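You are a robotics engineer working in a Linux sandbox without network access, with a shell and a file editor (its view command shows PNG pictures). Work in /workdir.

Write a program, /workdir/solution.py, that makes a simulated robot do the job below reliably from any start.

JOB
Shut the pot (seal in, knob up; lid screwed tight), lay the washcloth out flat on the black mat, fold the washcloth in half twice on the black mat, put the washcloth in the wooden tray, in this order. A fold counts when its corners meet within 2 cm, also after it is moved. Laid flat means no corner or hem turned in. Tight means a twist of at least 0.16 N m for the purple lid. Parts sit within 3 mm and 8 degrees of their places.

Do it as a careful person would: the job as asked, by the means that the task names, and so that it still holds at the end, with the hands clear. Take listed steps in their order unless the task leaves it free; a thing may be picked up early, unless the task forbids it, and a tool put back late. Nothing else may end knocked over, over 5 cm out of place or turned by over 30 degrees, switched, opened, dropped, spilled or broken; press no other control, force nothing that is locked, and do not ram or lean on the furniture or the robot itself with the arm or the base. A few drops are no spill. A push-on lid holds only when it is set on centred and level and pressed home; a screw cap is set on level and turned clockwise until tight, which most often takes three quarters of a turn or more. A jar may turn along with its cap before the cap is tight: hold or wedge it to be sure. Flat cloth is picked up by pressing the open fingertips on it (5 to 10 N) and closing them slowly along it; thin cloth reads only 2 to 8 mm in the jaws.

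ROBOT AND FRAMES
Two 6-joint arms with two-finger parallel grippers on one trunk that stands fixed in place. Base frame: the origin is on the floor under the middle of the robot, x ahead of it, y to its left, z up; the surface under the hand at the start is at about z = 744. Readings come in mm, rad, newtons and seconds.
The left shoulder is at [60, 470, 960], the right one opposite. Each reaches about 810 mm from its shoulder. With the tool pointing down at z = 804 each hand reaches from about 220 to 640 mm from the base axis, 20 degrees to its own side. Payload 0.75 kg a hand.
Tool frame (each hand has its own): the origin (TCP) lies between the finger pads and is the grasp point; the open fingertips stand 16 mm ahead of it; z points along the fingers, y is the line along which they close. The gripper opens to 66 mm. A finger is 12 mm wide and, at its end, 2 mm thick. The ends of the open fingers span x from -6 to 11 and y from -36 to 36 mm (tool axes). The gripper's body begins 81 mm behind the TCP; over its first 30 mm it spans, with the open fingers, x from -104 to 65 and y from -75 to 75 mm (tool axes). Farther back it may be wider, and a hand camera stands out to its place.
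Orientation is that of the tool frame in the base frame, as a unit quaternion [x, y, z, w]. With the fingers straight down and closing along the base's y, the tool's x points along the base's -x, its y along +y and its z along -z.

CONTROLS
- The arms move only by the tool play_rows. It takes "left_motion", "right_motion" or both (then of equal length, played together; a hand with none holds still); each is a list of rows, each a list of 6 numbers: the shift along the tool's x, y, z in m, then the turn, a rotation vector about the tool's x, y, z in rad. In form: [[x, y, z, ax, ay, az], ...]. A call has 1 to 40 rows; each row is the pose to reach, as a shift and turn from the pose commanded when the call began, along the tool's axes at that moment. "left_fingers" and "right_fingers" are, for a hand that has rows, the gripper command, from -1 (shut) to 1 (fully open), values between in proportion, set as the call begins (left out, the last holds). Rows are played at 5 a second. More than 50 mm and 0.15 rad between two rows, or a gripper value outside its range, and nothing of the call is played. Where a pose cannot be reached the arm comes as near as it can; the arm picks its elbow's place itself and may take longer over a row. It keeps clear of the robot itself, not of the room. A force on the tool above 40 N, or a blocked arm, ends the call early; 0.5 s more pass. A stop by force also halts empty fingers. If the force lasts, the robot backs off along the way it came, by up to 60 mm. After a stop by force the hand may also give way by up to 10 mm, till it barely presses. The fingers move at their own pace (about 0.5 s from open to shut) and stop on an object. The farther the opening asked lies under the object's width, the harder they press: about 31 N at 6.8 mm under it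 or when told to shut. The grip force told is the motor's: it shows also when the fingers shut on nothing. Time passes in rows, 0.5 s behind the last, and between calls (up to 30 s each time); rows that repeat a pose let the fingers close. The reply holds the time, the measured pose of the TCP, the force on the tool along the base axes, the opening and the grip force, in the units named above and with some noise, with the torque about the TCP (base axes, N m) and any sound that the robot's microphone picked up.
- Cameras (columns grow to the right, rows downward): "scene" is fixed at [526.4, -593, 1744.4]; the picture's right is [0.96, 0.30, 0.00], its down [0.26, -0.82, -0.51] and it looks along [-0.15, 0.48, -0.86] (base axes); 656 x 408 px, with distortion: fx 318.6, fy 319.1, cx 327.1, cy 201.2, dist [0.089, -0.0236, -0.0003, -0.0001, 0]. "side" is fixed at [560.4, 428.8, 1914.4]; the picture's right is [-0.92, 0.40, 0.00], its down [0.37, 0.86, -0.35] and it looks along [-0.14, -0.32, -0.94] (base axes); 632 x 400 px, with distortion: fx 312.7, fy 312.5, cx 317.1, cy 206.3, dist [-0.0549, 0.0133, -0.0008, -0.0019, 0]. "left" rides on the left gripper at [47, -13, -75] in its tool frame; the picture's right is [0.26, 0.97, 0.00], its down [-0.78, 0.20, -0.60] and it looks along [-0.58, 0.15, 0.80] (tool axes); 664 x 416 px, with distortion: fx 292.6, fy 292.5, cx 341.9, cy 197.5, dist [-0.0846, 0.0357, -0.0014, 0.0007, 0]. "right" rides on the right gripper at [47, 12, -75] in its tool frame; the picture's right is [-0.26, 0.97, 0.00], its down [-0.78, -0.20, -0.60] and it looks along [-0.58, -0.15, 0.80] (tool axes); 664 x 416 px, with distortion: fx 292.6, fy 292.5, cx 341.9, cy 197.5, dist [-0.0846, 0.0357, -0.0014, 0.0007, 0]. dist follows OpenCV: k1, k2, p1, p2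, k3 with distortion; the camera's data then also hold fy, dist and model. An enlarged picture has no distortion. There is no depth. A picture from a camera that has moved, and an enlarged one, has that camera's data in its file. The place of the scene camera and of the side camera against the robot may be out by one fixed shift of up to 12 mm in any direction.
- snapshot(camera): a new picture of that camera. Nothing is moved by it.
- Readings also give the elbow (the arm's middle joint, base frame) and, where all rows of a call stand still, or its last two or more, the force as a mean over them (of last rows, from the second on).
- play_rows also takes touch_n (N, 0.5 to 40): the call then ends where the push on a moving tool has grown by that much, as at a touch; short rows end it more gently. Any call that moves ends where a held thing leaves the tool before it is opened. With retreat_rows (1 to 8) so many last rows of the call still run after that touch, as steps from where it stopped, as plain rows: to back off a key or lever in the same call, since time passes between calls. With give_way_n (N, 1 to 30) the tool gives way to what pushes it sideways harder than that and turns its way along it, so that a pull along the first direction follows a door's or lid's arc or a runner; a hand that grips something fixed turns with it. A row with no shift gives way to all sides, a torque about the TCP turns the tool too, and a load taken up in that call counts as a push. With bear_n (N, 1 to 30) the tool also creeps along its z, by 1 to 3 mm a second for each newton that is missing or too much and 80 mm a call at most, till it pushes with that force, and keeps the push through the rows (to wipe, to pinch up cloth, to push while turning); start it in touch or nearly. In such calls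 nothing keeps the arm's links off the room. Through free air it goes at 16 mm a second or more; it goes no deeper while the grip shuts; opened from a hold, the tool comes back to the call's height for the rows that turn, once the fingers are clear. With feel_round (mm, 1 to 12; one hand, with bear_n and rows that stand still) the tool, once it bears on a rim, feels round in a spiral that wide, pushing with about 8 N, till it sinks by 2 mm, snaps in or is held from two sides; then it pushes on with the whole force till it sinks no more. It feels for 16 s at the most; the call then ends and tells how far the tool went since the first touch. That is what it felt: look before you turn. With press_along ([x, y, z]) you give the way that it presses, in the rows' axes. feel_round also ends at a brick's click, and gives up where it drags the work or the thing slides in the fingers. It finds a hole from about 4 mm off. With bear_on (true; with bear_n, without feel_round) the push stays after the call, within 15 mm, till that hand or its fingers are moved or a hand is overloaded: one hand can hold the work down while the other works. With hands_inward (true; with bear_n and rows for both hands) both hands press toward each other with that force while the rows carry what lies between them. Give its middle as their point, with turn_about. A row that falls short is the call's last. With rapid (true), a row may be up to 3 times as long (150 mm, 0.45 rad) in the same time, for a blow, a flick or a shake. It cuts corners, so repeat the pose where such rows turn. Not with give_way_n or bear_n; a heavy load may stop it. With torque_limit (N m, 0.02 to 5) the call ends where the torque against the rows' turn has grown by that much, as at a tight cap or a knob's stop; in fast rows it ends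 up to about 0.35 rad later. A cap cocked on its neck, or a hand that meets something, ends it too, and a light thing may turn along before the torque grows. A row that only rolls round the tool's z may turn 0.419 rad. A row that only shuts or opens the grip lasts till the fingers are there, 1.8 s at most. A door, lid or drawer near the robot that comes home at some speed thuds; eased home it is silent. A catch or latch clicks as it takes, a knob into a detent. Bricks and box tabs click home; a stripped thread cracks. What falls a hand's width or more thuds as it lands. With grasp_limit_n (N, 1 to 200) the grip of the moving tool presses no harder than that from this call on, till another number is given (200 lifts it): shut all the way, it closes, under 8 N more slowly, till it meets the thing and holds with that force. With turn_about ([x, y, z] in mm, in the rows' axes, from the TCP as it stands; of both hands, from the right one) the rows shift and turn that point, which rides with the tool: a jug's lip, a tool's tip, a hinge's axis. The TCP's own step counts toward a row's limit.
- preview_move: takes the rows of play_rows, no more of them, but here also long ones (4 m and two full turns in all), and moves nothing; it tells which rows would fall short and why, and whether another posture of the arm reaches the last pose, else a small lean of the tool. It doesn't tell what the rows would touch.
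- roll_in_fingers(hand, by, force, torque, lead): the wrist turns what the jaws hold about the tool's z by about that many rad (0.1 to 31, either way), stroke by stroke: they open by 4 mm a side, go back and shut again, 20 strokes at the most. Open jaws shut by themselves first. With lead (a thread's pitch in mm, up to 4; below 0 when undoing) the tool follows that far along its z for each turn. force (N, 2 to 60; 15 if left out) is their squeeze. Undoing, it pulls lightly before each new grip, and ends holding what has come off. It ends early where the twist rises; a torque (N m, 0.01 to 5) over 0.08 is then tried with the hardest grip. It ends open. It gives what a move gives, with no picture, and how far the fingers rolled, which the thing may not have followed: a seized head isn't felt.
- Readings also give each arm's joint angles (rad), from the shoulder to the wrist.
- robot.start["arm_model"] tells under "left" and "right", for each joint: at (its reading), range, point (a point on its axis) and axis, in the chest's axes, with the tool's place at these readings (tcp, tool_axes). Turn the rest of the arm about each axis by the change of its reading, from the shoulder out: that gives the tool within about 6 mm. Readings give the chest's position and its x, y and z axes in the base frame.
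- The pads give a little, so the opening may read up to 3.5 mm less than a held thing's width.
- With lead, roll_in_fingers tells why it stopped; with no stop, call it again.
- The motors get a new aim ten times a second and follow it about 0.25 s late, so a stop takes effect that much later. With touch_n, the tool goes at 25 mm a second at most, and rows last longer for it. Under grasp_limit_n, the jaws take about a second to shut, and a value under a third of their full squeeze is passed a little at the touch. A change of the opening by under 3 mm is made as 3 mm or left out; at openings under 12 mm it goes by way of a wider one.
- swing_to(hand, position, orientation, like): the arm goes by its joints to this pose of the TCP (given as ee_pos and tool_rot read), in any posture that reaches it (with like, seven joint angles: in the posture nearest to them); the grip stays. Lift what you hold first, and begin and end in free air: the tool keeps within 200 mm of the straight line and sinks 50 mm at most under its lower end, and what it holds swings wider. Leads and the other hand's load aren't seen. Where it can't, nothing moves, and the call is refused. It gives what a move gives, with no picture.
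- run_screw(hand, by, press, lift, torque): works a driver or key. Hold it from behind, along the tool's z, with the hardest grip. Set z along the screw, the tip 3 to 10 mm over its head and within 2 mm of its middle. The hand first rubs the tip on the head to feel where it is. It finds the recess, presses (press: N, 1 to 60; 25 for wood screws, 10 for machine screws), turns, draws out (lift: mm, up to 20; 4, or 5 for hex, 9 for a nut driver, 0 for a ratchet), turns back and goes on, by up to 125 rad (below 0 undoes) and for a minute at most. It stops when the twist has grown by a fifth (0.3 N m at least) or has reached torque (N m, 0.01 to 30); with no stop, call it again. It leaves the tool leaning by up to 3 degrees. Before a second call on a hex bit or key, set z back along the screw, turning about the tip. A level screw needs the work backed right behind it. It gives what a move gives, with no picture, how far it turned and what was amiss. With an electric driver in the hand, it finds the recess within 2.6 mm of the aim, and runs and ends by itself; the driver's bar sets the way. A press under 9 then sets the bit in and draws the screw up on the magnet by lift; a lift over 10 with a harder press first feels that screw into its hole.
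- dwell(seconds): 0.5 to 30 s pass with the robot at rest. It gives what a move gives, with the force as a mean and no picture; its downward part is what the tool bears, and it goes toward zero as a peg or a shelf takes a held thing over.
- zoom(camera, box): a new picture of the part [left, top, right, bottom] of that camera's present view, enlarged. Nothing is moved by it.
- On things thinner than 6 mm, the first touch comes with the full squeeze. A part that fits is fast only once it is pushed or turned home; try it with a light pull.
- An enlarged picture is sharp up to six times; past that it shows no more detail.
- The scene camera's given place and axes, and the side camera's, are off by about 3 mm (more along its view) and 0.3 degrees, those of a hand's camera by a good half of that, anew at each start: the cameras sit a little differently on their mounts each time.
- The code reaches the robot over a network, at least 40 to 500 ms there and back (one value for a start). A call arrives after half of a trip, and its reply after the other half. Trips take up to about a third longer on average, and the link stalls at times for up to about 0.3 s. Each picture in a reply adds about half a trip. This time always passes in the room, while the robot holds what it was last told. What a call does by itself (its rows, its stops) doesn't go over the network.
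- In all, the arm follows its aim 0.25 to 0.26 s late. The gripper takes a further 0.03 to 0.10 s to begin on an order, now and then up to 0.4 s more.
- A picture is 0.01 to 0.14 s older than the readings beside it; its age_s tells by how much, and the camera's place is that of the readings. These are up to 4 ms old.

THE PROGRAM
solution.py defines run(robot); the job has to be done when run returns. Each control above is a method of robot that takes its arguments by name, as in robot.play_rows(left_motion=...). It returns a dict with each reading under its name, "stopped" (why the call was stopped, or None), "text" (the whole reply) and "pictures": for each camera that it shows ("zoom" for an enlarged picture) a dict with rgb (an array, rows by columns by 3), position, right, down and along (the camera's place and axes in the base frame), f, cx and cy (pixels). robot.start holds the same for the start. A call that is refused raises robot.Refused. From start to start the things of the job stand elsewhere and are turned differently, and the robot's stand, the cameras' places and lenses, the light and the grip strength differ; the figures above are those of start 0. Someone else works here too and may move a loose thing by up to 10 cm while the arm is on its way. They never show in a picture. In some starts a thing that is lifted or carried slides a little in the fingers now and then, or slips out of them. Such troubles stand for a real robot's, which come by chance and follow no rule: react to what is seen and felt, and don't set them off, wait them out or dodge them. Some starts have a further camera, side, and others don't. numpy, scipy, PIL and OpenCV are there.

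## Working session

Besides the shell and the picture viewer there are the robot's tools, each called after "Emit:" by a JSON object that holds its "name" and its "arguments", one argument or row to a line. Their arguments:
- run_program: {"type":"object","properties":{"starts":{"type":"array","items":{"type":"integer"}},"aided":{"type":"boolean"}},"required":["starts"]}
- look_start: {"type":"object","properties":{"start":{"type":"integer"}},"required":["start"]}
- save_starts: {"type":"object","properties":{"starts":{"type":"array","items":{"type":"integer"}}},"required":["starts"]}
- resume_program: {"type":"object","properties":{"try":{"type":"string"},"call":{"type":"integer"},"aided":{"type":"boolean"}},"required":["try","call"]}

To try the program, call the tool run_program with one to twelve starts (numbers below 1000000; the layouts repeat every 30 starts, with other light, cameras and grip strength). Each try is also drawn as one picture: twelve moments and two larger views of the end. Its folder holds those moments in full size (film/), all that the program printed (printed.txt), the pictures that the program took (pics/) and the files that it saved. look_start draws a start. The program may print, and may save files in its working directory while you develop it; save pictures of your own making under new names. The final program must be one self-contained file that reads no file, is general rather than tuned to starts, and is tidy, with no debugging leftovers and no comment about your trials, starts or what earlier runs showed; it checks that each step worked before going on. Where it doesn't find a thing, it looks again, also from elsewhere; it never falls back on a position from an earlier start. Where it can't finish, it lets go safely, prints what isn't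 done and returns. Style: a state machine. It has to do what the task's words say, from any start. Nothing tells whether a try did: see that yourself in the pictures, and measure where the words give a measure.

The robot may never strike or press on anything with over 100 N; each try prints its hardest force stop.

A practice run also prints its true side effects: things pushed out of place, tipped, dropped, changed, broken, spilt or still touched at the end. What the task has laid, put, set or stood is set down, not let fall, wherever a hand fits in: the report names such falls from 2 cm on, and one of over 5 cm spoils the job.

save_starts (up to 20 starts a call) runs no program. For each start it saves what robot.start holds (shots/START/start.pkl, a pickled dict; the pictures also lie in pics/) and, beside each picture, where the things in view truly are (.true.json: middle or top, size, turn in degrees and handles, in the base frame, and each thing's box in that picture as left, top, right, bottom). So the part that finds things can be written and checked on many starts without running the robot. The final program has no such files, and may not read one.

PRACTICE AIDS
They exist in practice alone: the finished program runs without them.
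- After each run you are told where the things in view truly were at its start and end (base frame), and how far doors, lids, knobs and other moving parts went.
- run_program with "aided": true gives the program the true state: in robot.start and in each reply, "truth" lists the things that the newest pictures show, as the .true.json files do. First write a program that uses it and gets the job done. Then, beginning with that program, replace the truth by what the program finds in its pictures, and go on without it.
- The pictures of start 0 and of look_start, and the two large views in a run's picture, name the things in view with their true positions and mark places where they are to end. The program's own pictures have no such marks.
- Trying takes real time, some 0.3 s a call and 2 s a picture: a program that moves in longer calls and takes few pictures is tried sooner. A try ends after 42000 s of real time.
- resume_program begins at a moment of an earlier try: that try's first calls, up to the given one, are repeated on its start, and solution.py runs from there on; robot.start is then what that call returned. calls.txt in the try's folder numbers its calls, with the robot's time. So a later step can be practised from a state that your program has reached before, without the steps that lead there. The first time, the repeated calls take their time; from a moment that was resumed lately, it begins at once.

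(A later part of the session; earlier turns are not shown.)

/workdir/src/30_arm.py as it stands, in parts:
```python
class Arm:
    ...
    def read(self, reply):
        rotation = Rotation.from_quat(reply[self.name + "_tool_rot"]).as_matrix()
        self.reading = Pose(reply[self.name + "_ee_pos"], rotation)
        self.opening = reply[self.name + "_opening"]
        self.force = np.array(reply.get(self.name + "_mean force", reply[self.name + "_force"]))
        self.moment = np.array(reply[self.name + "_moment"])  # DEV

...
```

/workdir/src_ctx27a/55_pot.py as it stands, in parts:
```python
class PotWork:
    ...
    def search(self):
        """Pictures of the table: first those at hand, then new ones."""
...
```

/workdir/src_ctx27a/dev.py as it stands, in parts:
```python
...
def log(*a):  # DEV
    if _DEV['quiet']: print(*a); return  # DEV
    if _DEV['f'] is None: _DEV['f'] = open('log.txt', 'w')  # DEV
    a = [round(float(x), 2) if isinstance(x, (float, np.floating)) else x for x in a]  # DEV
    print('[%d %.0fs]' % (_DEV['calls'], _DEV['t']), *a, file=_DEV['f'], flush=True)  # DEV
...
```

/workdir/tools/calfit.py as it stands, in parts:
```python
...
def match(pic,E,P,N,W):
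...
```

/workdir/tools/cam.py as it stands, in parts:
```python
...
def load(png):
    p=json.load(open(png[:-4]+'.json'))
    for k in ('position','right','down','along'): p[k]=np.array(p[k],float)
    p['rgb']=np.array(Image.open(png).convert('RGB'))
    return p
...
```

```bash
cd /workdir && cat > tools/ft4.py <<'EOF'
import pickle,numpy as np,re,sys,glob
R=pickle.load(open('/workdir/viz/ft.pkl','rb')); S={s['name']:s for s in pickle.load(open('/workdir/viz/fs.pkl','rb'))}
by={}
for r in R: by.setdefault(r['name'],[]).append(r)
for d in sorted(sum((glob.glob('runs/%s_*'%a) for a in sys.argv[1:]),[])):
    nm=d[5:].replace('start',''); out=[]; prev=''; st=''
    for l in open(d+'/log.txt'):
        m=re.match(r'\[(\d+) (\d+)s\] (.*)',l)
        if not m: continue
        x=m[3]
        if x.startswith('STATE'):
            prev,st=st,x.split()[1]
            if st=='lay': out.append('|S' if prev=='stretch' else '|H')
            if st=='groom': out.append('g')
            if st=='fold_once': out.append('F')
        if x.startswith('TROUBLE'): out.append('!'+x.split()[-1][:4])
        if x.startswith('REL stowed') or x.startswith('REL fold2'): out.append('='+(re.search(r'ALL (\d+)',x) or [0,'?'])[1])
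        if x.startswith('sheet') and st in('lay','groom'):
            rs=by.get(nm+'@'+m[1])
            if rs is None: out.append('x'); continue
            c=S[nm+'@'+m[1]]['c']
            out.append('('+' '.join('%d%s%d/%d'%(r['k'],'abcd'[int(np.argmin(np.linalg.norm(c-r['t'],axis=1)))],r['u'],r['t'][2]) for r in rs if r['u']>9 or r['t'][2]>10)+')')
    print(nm,''.join(out))
EOF
python3 tools/ft4.py 220 221 224 234 243
```

```text
220_120 |S!stop|S(1b1/12)F=20=18
220_123 |Sx|S(0c-5/12)g!reacg!reac|H()F=19=12
220_124 |S()F=7=10
220_125 |S()F=20=26!apar!hand|S()F=23=14
220_126 |Sx|H(2b12/1)F=12=11
220_128 |Sx|H(2b15/21)g(1c-9/12 2b4/12)F=13=20
220_129 |S(2b6/14)g(2b4/12)F=12=9
220_132 |S()F=19=14
220_133 !clot|S()F=13=17
220_134 |S(1d12/17)g(1d11/17)g(1d10/15)|H(1d6/16)g(1d2/14)F=8=9
220_135 |S()F=11=10
220_137 !stop|S()F!neat|S(2d12/1)g()F=16=15
221_140 !home|S(3b9/7)F=12=17
221_141 |S(1b12/1)g(1b16/1)F!meet!did|Sx|S(1b17/13)g(1b17/14)F=18=19
221_142 |Sx!stop|S!stop|S()F=16=19
221_143 |S()F=14=10!apar!hand|Sx|S(0b5/17)F=84!neat|S(1c8/13)g()F!meet|S()F!stop|Hx|S(3d10/1)F=24=33!apar!hand|S(3d13/1)g(3d14/1)F=22=18
221_144 !stop|S()F=15=12
221_145 !home!stop!stop|S()F=14=11
221_146 |S(2a9/15)g()F=13=13
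221_147 |S()g()F=16=36!apar|S(3d27/11)g(3d19/19)g(3d18/19)|H(3d24/18)g(3d22/18)g(3d22/18)F=18=12
221_148 |S(0d10/1)F=22=32!apar!hand|S(0d11/13)F=25=26!apar!hand|S!stop|S()F=17=13
221_149 |S()F=11=11
221_151 |S()g()g()|H()g()F=19!neat|S(3c6/13)g()g()|H()g()g()|H()g()g()|S(0a0/11 3d7/14)g(0a0/11 3d7/13)g(0a0/11 3d6/13)|H(2c-5/11 3d6/14)g(2c-2/11 3d4/14)g(3d4/14)|H(3d6/14)g(3d5/14)g(3d5/14)|S(2d8/11)g()g()|H(2d-2/14)g(2d-1/12)F=12=18
221_152 |Sx|S(0a7/11)F!meet|S(2d6/12)g(2d7/12)F!neat|Hx|Hx|S(1b7/17)F=20=18
224_153 |S(1a-3/14)g()F=14=12
224_154 !neck!did|S()g()F!meet|S()F=8=14
224_155 |S()F!meet!reac|Sx|Hx|Hx|S(1c0/11)F=15=12
224_156 |Sx|S()F=20=20
224_157 |S()F=14!neat|S!stop|Sx|Hx|H()g()F!meet!reac|S(1d3/13 3b9/24)g(1d4/13 3b5/14)F=23=20
224_158 !home|S()F!neat|H()F=7=11
224_159 !stop|S()F!meet|S!stop|Sx!reac!reac!did|S(1b8/13 3d10/1)g(1b4/12)g(1b1/11)|H()g()F=18=31
224_160 |S()F=15=12
224_161 !some!some!some!some!some
224_162 |S!stop|S(2d1/11)g()g()|H()g()F=19=20
224_163 |S()F=15=14
224_164 |S()F=12=10
234_165 |S()g()F=10=11=11
234_166 |S()F=16=9=8
234_167 |S()F=11=10=10
234_168 |Sx|S(1d-8/11)g()g()|Hx!reac!clot|Hx|H(1d13/1)g(1d23/1)F=35=34!apar!hand|S(0b11/10 2d3/13)g(0b10/10 2d2/13)F=16=18=18
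234_169 |S!stop!clot|S()F!meet!stop|S()g()F=14=13=13
234_170 |S(3b8/12)F=12=13=13
234_171 |S(3b7/14)F=16=15=13
234_172 |Sx|Hx|Hx!clot|Hx|Hx|Sx|Hx|H(2d28/13)g(2d29/14)g(2d18/20)F!neat|H()F=31!neat|S(1b7/13 3d12/19)F!neat|H(2d41/1)g(2d41/3)g(2d30/1)F=29!neat
234_173 |S()g(2a-7/11)F!neat|Hx|Hx|S!stop|S(3c0/13)g(3c0/13)F=11!neat!stop|S()F!neat|H(1b13/9)g()F!stop|Hx|H(1b5/11 3d22/1)g(3d22/1)g(3d22/1)F
234_174 |S()g()F=12=12=11
234_175 |Sx|H()g()F=15=25=25!apar!hand|Sx|S()F!meet|S(0d14/16 3c12/21)g(0d10/15 3c10/20)F!stop|Hx|Hx
234_191 |Sx|H!stop|S()F=11=22!apar!hand|S(0d22/13)g(0d10/14)F!meet|S()F=10=12=12
243_222 !pot|S(1c-1/16)g()F!clot|Hx|Hx|S()g()F!clot|Hx|Hx|S(1b-1/12 3d13/11)g(3d12/11)F!clot|H!stop|H(3d10/10)F=28
243_223 |S()F=10=6
243_224 |S(0c10/1 1d-8/13)g()F=15=16
243_225 !clot|S()g()F=12=11
243_226 !neck|S()g(1b21/1)F!neat|S(0b22/1)g(0b20/1)F=19=22
243_227 |Sxg()|H()g()F=14=11
243_228 |S(0b8/13)g(0b9/13)F=19=16
243_229 |S(1a-1/12)g(1a-1/12)F=9=15
243_230 |S(1a2/11)F=11=10
243_231 |Sx|H(0b9/14 2d31/1)g(0b0/11 2d31/1)F=35=34
243_232 !neck|Sx!reac|H(0b18/18)g(0b17/18)F=23=26
243_233 !stop|S(2b12/1)g(2b9/1)g(2b12/1)|H(2b15/1)g(2b9/1)g(2b11/1)|H!stop|S(1b12/1)g(1b10/1)F!neat|Hx!did|S()g()F=18=17
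```

```bash
cd /workdir && cat > tools/f2.py <<'EOF'
import glob,re,sys,pickle,numpy as np
num=lambda s: np.array([float(x) for x in s.split()])
F=lambda v:','.join('%3.0f'%x for x in v)
A=np.array([[np.cos(.25),np.sin(.25),0],[-np.sin(.25),np.cos(.25),0],[0,0,1]])
def parse(l): return {k:np.array(eval(x),float) for k,x in re.findall(r' (BR|BL|TR-BR|TL-BL|BL-BR) (\[[^]]*\])',l)}
R={}
for r in pickle.load(open('/workdir/viz/ft.pkl','rb')): R.setdefault(r['name'],[]).append(r)
out=[]
for r in sys.argv[1:]:
  for f in sorted(glob.glob('runs/%s_*/log.txt'%r)):
    L=open(f).read().split('\n'); nm=f[5:-8].replace('start','')
    for i,l in enumerate(L):
        m=re.search(r'\[(\d+) .*sheet ',l)
        if m: last=m[1]
        if 'REL flat' in l: fl=parse(l); rs=R.get(nm+'@'+last); notch=np.zeros(2)
        if 'notch' in l: notch=num(re.search(r'notch \[(.*?)\]',l)[1])
        if 'REL fold2' in l and 'ALL' in l:
            v=parse(l); a=float(re.search(r'ALL (\S+)',l)[1]); nx=next((x for x in L[i+1:] if 'TROUBLE' in x or 'REL stowed' in x),'')
            nx=(re.search(r'ALL (\S+)',nx) or [0,'rej'])[1]
            out.append((a,' '.join((nm.ljust(8),last.rjust(4),'%4.1f'%a,nx.rjust(4),'| TR',F(A@v['TR-BR']),'TL',F(A@(v['BL-BR']+v['TL-BL'])),'BL',F(A@v['BL-BR']),'| flatz %2d'%fl['BL'][2],'notch %2.0f'%np.linalg.norm(notch),'c5',F([x['f']['c5'] for x in rs]) if rs else '','ept',F([x['f']['eptp'] for x in rs][:1]) if rs else ''))))
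for _,l in sorted(out): print(l)
EOF
python3 tools/f2.py 220 221 224 234 243
```

```text
Traceback (most recent call last):
  File "/workdir/tools/f2.py", line 20, in <module>
    out.append((a,' '.join((nm.ljust(8),last.rjust(4),'%4.1f'%a,nx.rjust(4),'| TR',F(A@v['TR-BR']),'TL',F(A@(v['BL-BR']+v['TL-BL'])),'BL',F(A@v['BL-BR']),'| flatz %2d'%fl['BL'][2],'notch %2.0f'%np.linalg.norm(notch),'c5',F([x['f']['c5'] for x in rs]) if rs else '','ept',F([x['f']['eptp'] for x in rs][:1]) if rs else ''))))
                                                                                                                                                                                                                                ~~~~~~^^^^^^
KeyError: 'c5'
```

```bash
cd /workdir && sed -i "s/x\['f'\]\['c5'\]/x['f']['gB']+x['f']['w8']\/2/" tools/f2.py && python3 tools/f2.py 220 221 224 234 243
```

```text
224_158   344  7.5 11.4 | TR  -5,  4,  0 TL  -2,  7,  2 BL   0,  5,  3 | flatz  1 notch  8 c5   3,  3,  4,  7 ept   0
220_124   205  7.6 10.8 | TR  -4,  4,  1 TL  -5,  3,  2 BL  -3,  1,  7 | flatz  1 notch  8 c5   4, -1,  7,  6 ept   2
220_134   237  8.2  9.3 | TR   2,  6,  2 TL   1,  7,  3 BL   5,  3,  6 | flatz  2 notch  3 c5   4,  6,  1,  3 ept   9
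224_154   500  8.3 14.0 | TR  -5,  4,  1 TL  -2,  8,  2 BL  -1,  4,  6 | flatz  1 notch 14 c5   7,  2,  9,  9 ept   3
243_229   257  9.9 15.4 | TR  -5,  2,  2 TL  -2,  9,  4 BL   4,  3,  7 | flatz  4 notch  2 c5  12,  7,  2, -2 ept   4
234_165   160 10.0 11.0 | TR  -2,  4,  1 TL   2,  8,  2 BL   5,  1,  7 | flatz  3 notch  2 c5   3, -7,  8,  4 ept   7
234_191   596 10.3 12.7 | TR  -2,  4,  2 TL  -1,  9,  2 BL  -2,  5,  9 | flatz  6 notch  2 c5   5,  0,  4,  7 ept   6
243_223   287 10.9  6.5 | TR   0,  2,  2 TL   4,  2,  4 BL   8, -6,  3 | flatz  1 notch  4 c5   8,  2, -2,  2 ept   6
220_135   155 11.2 10.8 | TR   0,  4,  1 TL   2,  8,  2 BL   4,  3, 10 | flatz  3 notch  2 c5   2,  1, 11, 11 ept   3
221_149   255 11.2 11.7 | TR  -2,  3,  4 TL   1, -0,  5 BL   7, -3,  8 | flatz  1 notch  8 c5   6,  6,  3,  2 ept   3
234_173   417 11.2  rej | TR  -6,  4,  2 TL   2,  3,  9 BL   0,  5, 10 | flatz  3 notch  8 c5   6,  7, -1, -2 ept   6
234_191   239 11.4 22.1 | TR  -7,  9,  0 TL  -5,  4,  3 BL  -3,  6,  6 | flatz  1 notch 14 c5   5,  5,  4,  5 ept   4
234_167   154 11.5 10.2 | TR  -6,  8,  2 TL  -3, 10,  2 BL  -4, 10,  4 | flatz  1 notch 15 c5   1,  3,  5,  5 ept   6
243_230   246 11.6 10.8 | TR  -2,  3,  1 TL  -0, 11,  2 BL   2, 10,  3 | flatz  1 notch  2 c5   7,  8,  5,  2 ept   2
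234_170   154 12.1 13.2 | TR   2,  5,  2 TL   5, 10,  2 BL   6,  8,  7 | flatz  1 notch  4 c5   4, -0,  3, 12 ept   5
224_164   284 12.2 10.4 | TR  -5,  6,  1 TL   2, 10,  1 BL   7,  1,  2 | flatz  1 notch 11 c5  13, -1,  6, 10 ept   2
234_174   198 12.2 12.7 | TR  -5,  9,  0 TL  -4,  9,  2 BL   0,  8,  9 | flatz  1 notch 11 c5   4,  2, -2,  7 ept   2
243_225   309 12.3 11.2 | TR  -2, -1,  6 TL   7,  0,  9 BL   9, -6,  6 | flatz  1 notch  4 c5   8,  2,  7,  3 ept   3
220_129   168 12.4  9.5 | TR  -0,  2,  7 TL   2,  1,  8 BL   7, -7,  5 | flatz  1 notch  4 c5   4,  7, 13,  9 ept   4
221_140   266 12.6 17.3 | TR   3,  4,  1 TL   7,  3,  3 BL  10,  0,  7 | flatz  3 notch  2 c5   1,  2,  7, 12 ept   5
221_151   996 12.7 18.8 | TR  -7,  4,  9 TL  -5,  3, 11 BL  -3,  1, 10 | flatz  1 notch  2 c5   8,  5, 10,  2 ept  13
220_126   172 12.8 11.9 | TR  -3, -1,  4 TL   3,  8,  6 BL   8, -3, 10 | flatz  3 notch  2 c5   4, -4, 19,  7 ept   6
220_128   227 13.0 20.2 | TR  -0,  3,  5 TL  -4,  3,  7 BL   3, -4, 12 | flatz  5 notch  4 c5  -7, -5, 22, 10 ept   4
220_133   236 13.5 17.1 | TR  -3, 12,  1 TL  -4, 12,  3 BL  -3, 12,  5 | flatz  1 notch  2 c5   5, -1,  2,  6 ept   5
221_146   304 13.5 13.1 | TR  -1,  4,  6 TL   2, 10,  8 BL   6,  5, 11 | flatz  1 notch  4 c5   2, -0,  3,  3 ept   7
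221_143   277 14.2 10.9 | TR  -3, 10,  2 TL   4, 13,  2 BL   4,  8,  4 | flatz  1 notch  4 c5   2,  5,  1,  1 ept   3
221_145   360 14.2 11.0 | TR  -9, 10,  4 TL   1,  6,  3 BL   1,  4, 10 | flatz  4 notch 14 c5   4,  4,  8,  6 ept   5
224_153   262 14.2 12.7 | TR  -4,  3,  1 TL   4,  3,  1 BL   9, -2,  2 | flatz  1 notch  0 c5   2,  2, -2,  0 ept   8
234_169   491 14.5 13.3 | TR  -6, 10, -1 TL   5,  5,  1 BL   6,  3,  4 | flatz  5 notch 14 c5   5, -3,  2,  5 ept   3
224_157   247 14.8  rej | TR  -0,  2,  2 TL  -1,  0,  3 BL   4,-10,  9 | flatz  1 notch  6 c5   2,  3,  6,  4 ept   4
243_227   282 14.9 11.4 | TR  -0,  3,  5 TL   3,  4,  8 BL   8, -9,  6 | flatz  1 notch  4 c5  10,  2,  9,  4 ept   5
243_224   284 15.1 16.2 | TR   0,  9,  1 TL   5, 14,  1 BL   2, 13,  4 | flatz  1 notch  2 c5   9, -5, -0,  5 ept   6
224_160   245 15.2 12.1 | TR  -2,  7,  2 TL  -1, 12,  4 BL  -2, 14,  6 | flatz  1 notch  2 c5   5, -2,  2,  9 ept   5
234_175   204 15.3 25.0 | TR  -2,  5,  0 TL   7, 14,  0 BL  11,  7,  5 | flatz  1 notch  2 c5   4, -1, -3,  6 ept  10
224_155   616 15.5 12.7 | TR  -7,  2,  2 TL   2, -1,  2 BL   6, -5,  8 | flatz  1 notch  8 c5   6,  4,  6, -3 ept   4
221_144   294 15.6 12.1 | TR  -5,  5,  0 TL   4, -3,  4 BL   5, -4,  7 | flatz  4 notch 10 c5  -0,  8,  2,  6 ept   2
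224_163   253 15.6 14.4 | TR  -4, 10,  2 TL  -5, 15,  3 BL  -3, 13,  6 | flatz  1 notch  4 c5   7,  1,  4,  5 ept   3
220_137   394 16.2 15.7 | TR  -9, 10, -2 TL  -4,  1,  8 BL  -1, -1,  7 | flatz  3 notch 13 c5   4,  3, -0,  6 ept   2
221_142   433 16.3 19.0 | TR  -3,  8,  0 TL -13, 10,  2 BL  -6,  8,  8 | flatz  9 notch  9 c5  -1,  4,  1,  4 ept   0
234_166   180 16.4  9.2 | TR   3, -2,  1 TL  10,  3,  2 BL  15, -7,  2 | flatz  1 notch  2 c5   3, 11,  5, -1 ept   0
234_168   612 16.6 18.6 | TR  -7,  7, 13 TL  -2,  0,  9 BL  -0, -4, 15 | flatz 10 notch 14 c5  11,  8, 14,  7 ept   3
234_171   154 16.6 15.0 | TR  -5,  6,  2 TL  -3, 13,  2 BL  -2, 14,  9 | flatz  3 notch  4 c5  -3,  4,  5, 17 ept   3
221_147   271 16.7 36.2 | TR  -3, 16,  2 TL  -3, 15,  3 BL  -2, 12,  5 | flatz  1 notch  2 c5   3, -6, -2,  6 ept   5
221_148   706 17.3 13.6 | TR  -2,  5,  1 TL   4, -5,  5 BL   5, -8, 11 | flatz  6 notch  5 c5   3,  3,  6,  8 ept   4
224_159   806 18.3 31.6 | TR -13,  3,  6 TL   4,  1,  1 BL   5, -2,  3 | flatz  1 notch  2 c5   0,  2,  9,  3 ept   1
221_141   497 18.5 19.3 | TR   2,  7,  1 TL  -8, 10,  0 BL  -7,  8, 15 | flatz  3 notch  4 c5   5,  9,  1, 12 ept  11
221_147   555 18.8 12.7 | TR  -8, 12,  9 TL   2, -0,  1 BL   1, -3,  5 | flatz  1 notch 19 c5   7, -6,  6, 31 ept   6
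243_233   590 18.8 17.9 | TR -14, 12,  5 TL  -0,  3,  2 BL   1, -0,  6 | flatz  1 notch 16 c5  11,  2,  2,  1 ept   3
243_228   281 19.2 16.3 | TR  -2, -0,  1 TL   9,  5,  0 BL  13, -3, 13 | flatz 13 notch  4 c5  12,  3,  2,  1 ept   8
224_162   378 19.3 20.7 | TR -13, 14,  4 TL   0,  4,  1 BL   0,  5,  4 | flatz  1 notch 18 c5   4,  1,  3,  2 ept   5
221_151   325 19.4  rej | TR -13, 15,  0 TL  -1,  9,  4 BL  -0,  7,  5 | flatz  1 notch 20 c5   8,  4, -1,  4 ept  13
243_226   414 19.5 22.4 | TR -13, 11,  4 TL  -4,  7,  2 BL -18, -6,  5 | flatz  1 notch 18 c5  19,  5,  6, -2 ept   6
220_132   158 19.8 14.9 | TR -11, 16,  0 TL  -2,  6,  2 BL   0,  4,  5 | flatz  2 notch 17 c5   3,  4, 10,  1 ept   5
220_123   245 19.9 12.2 | TR  -8, 18, -1 TL   3,  1,  0 BL   3,  4,  9 | flatz  4 notch 17 c5   2,  1, -4,  3 ept   9
221_152   609 20.2 18.5 | TR  -2, 16, -1 TL  -2, 20,  0 BL  -3, 16,  9 | flatz  5 notch  2 c5   2, 16,  5,  6 ept   5
220_125   155 20.6 26.6 | TR  -7, 15,  3 TL   1, -3,  2 BL   5, -1,  4 | flatz  1 notch 17 c5   3,  3,  2,  8 ept   2
220_120   319 20.7 18.5 | TR -11, 16,  6 TL   0,  4,  2 BL  -1,  3, 11 | flatz  9 notch 20 c5  -1,  7,  6,  6 ept   7
224_156   305 20.8 20.6 | TR -15, 14,  3 TL -13, 10,  4 BL  -9, 10,  5 | flatz  1 notch 15 c5   5,  1,  5,  1 ept   5
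221_143  1236 22.5 18.0 | TR  15, 16,  5 TL   6, 17,  4 BL  15, 12, 10 | flatz  8 notch  2 c5  -3, 10,  2, 13 ept   6
221_148   256 22.9 32.8 | TR -10, 10, -1 TL  -0, -8,  1 BL   3, -9,  2 | flatz  1 notch 15 c5  15,  1,  3, -0 ept   4
224_157   788 23.3 20.1 | TR  -4,  4,  3 TL  -5,  4,  4 BL  -5, -6, 22 | flatz 10 notch  8 c5   1, 12,  9, 15 ept   7
220_125   355 23.7 14.9 | TR -13, 11,  6 TL   2, -4,  1 BL   5, -4,  5 | flatz  2 notch 17 c5   5,  4,  4, -4 ept   2
243_232   313 23.8 26.2 | TR  -2,  3,  1 TL   2,  7,  1 BL   1, -4, 22 | flatz 18 notch  6 c5  20,  3,  1,  5 ept   3
221_143  1035 24.3 33.5 | TR  10, 18,  4 TL  11, 21,  6 BL  12, 19,  9 | flatz 10 notch  4 c5  -3,  7, -3, 15 ept   8
221_148   453 25.3 26.0 | TR  -7,  7,  6 TL   1,-12,  2 BL   1,-15, 15 | flatz 13 notch 13 c5  11,  1,  6,  3 ept   8
243_222   716 28.0  rej | TR  14, 21,  3 TL   7, 27,  1 BL  10, 21, 10 | flatz  1 notch  4 c5   9,  1,  4, 16 ept   4
234_172   732 29.9  rej | TR -20, -9,  2 TL  -4, 13, 13 BL  -5, 13, 14 | flatz  1 notch  4 c5   5, -2, 18,  4 ept   5
234_172   468 31.8  rej | TR  -7, 19,-15 TL -15, 26, -8 BL -13, 28, -6 | flatz  1 notch  4 c5   7,  0,  4,  6 ept   6
243_231   276 35.0 34.5 | TR -23,-11, -4 TL -10, 11, 16 BL  -3, -7, 24 | flatz 11 notch  2 c5  -3,  1, 30,  3 ept   3
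234_168   407 35.1 34.2 | TR  -4, 21, -6 TL   0, 30,  3 BL  -2, 35,  5 | flatz  1 notch  2 c5   3, 34, -3, 12 ept   2
221_143   541 84.1  rej | TR -15, 14,  3 TL  48,-41,  0 BL  45,-40, 15 | flatz 17 notch  6 c5   4,  9, -1,  4 ept  10
```

```bash
cd /workdir && cat > tools/ft5.py <<'EOF'
import pickle,numpy as np,re,sys,glob
R=pickle.load(open('/workdir/viz/ft.pkl','rb')); by={}
for r in R: by.setdefault(r['name'],[]).append(r['f']['gB']+r['f']['w8']/2)
F=lambda v:'x' if v is None else ','.join('%2.0f'%x for x in v)
H=[];Sx=[]
for d in sorted(sum((glob.glob('runs/%s_*'%a) for a in sys.argv[1:]),[])):
    nm=d[5:].replace('start',''); prev=st=''; cur=None; n=0
    for l in open(d+'/log.txt'):
        m=re.match(r'\[(\d+) (\d+)s\] (.*)',l)
        if not m: continue
        x=m[3]
        if x.startswith('STATE'):
            prev,st=st,x.split()[1]
            if st=='lay': n+=1; cur=dict(name=nm+'@'+m[1],n=n,before=last,looks=[]); (Sx if prev=='stretch' else H).append(cur)
        if x.startswith('sheet'):
            last=(float(re.search(r'share (\S+)',x)[1]),by.get(nm+'@'+m[1]),m[1])
            if st in('lay','groom'): cur['looks'].append(last)
ok=lambda c:c is not None and max(c[0],c[3])<12.5 and max(c[1],c[2])<15
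for h in sorted(H,key=lambda h:h['before'][0]):
    if h['looks']: print(h['name'].ljust(13),h['n'],h['before'][0],F(h['before'][1]).ljust(12),'->',h['looks'][-1][0],F(h['looks'][-1][1]),'OK'*any(ok(l[1]) for l in h['looks']))
for lo,hi in((1,1),(2,3),(4,30)):
    S=[s for s in Sx if lo<=s['n']<=hi and s['looks']]
    print('S',lo,hi,len(S),'x',sum(s['looks'][-1][1] is None for s in S),'ok',sum(any(ok(l[1]) for l in s['looks']) for s in S))
print(' '.join('%s@%s:%.2f'%(s['name'].split('@')[0],s['looks'][0][2],s['looks'][0][0]) for s in Sx if s['looks'] and s['looks'][-1][1] is None))
EOF
python3 tools/ft5.py 220 221 224 234 243
```

```text
234_168@292   4 0.454 x            -> 0.931 x 
234_172@188   4 0.459 x            -> 0.836 x 
224_158@264   2 0.465 x            -> 1.002  3, 3, 4, 7 OK
243_222@636   9 0.466 x            -> 1.0  9, 1, 4,16 
221_152@453   4 0.467 x            -> 0.491 x 
234_175@679   6 0.474 x            -> 0.542 x 
234_173@576   7 0.478 x            -> 0.992  8, 8, 0, 0 OK
234_173@189   2 0.482 x            -> 0.49 x 
243_233@427   5 0.484 x            -> 0.496 x 
234_173@207   3 0.49 x            -> 0.477 x 
221_152@471   5 0.491 x            -> 0.531 x 
234_173@659   8 0.492 x            -> 0.493 x 
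234_173@677   9 0.493 x            -> 0.973  1,11,-1,19 
221_143@896   6 0.498 x            -> 0.488 x 
243_222@294   3 0.498 x            -> 0.491 x 
243_222@452   5 0.501 x            -> 0.55 x 
243_222@276   2 0.504 x            -> 0.498 x 
234_172@388   9 0.507 x            -> 0.98  7, 0, 4, 6 OK
234_172@610   11 0.512 x            -> 0.965  5,-2,18, 4 
234_175@697   7 0.542 x            -> 0.534 x 
243_222@470   6 0.55 x            -> 0.541 x 
220_126@92    2 0.617 x            -> 0.97  4,-4,19, 7 
243_231@183   2 0.708 x            -> 0.961 -3, 1,30, 3 
234_172@136   3 0.729 x            -> 0.785 x 
243_232@220   2 0.736 x            -> 0.979 20, 3, 1, 5 
234_172@118   2 0.768 x            -> 0.729 x 
234_172@206   5 0.836 x            -> 0.797 x 
234_172@300   7 0.838 x            -> 0.885 x 
224_155@468   3 0.856 x            -> 0.874 x 
224_155@486   4 0.874 x            -> 0.878 x 
234_172@318   8 0.885 x            -> 0.977  2, 0,29, 6 
220_128@126   2 0.892 x            -> 0.961 -7,-5,22,10 
224_157@442   5 0.893 x            -> 0.957  4,18,-2, 2 
234_175@111   2 0.896 x            -> 0.967  4,-1,-3, 6 OK
224_157@406   4 0.906 x            -> 0.893 x 
221_151@568   5 0.913 10,-6,-2, 6  -> 0.955 10,20,-0, 4 
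221_151@765   8 0.923 -2,-4, 3,11  -> 0.924 -1,-1,-1,11 OK
221_151@713   7 0.926 -0,-4,-2,13  -> 0.923 -2,-4, 3,11 OK
234_168@310   5 0.931 x            -> 0.991  3,34,-3,12 
221_151@520   4 0.935 11,-9, 2, 7  -> 0.913 10,-6,-2, 6 OK
224_162@285   3 0.936  6, 5, 2, 5  -> 0.986  4, 1, 3, 2 OK
221_151@903   10 0.943 10, 7, 6, 3  -> 0.955  8, 5,10, 2 OK
221_147@441   3 0.945  4,-6, 8,34  -> 0.959  7,-6, 6,31 
221_151@228   2 0.948  9, 4, 2, 3  -> 0.955  8, 4,-1, 4 OK
224_159@709   5 0.948  2, 6,11,17  -> 0.95  0, 2, 9, 3 OK
220_134@144   2 0.951  7, 4,-2, 4  -> 0.973  4, 6, 1, 3 OK
220_123@161   3 0.953 x            -> 0.985  2, 1,-4, 3 OK
243_227@193   2 0.958  8, 8,12, 6  -> 0.989 10, 2, 9, 4 OK
243_233@262   2 0.979  3, 1,17, 6  -> 0.98  5, 1,18, 6 
234_168@206   3 0.98  5,10,-4,10  -> 0.936 x 
S 1 1 56 x 12 ok 40
S 2 3 26 x 6 ok 17
S 4 30 24 x 1 ok 15
220_123@85:0.77 220_126@84:0.62 220_128@109:0.89 221_141@350:0.92 221_142@182:0.86 221_143@412:0.70 221_152@189:0.34 224_155@451:0.86 224_156@176:0.84 224_157@398:0.91 224_159@518:0.89 234_168@109:0.68 234_172@110:0.77 234_172@283:0.84 234_175@94:0.90 234_175@397:0.71 234_191@85:0.62 243_231@175:0.71 243_232@201:0.73
```

```bash
cd /workdir && ls && wc -l src/*.py
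```

```text
__pycache__
build
exp
lg
mk
old
pics
queue.txt
rl
runs
sh
shots
show
solution.py
src
src_ctx11
src_ctx13
src_ctx15
src_ctx16
src_ctx18
src_ctx19
src_ctx20a
src_ctx20b
src_ctx21a
src_ctx22a
src_ctx22b
src_ctx24
src_ctx24b
src_ctx25
src_ctx25b
src_ctx26a
src_ctx27a
src_ctx8
start0
tools
v
viz
   115 src/10_geometry.py
   198 src/20_picture.py
   327 src/30_arm.py
    81 src/40_survey.py
    90 src/50_rounds.py
   249 src/55_pot.py
   280 src/60_clothview.py
    33 src/62_tray.py
   298 src/70_hand.py
   530 src/75_cloth.py
   185 src/90_main.py
   146 src/dev.py
  2532 total
```

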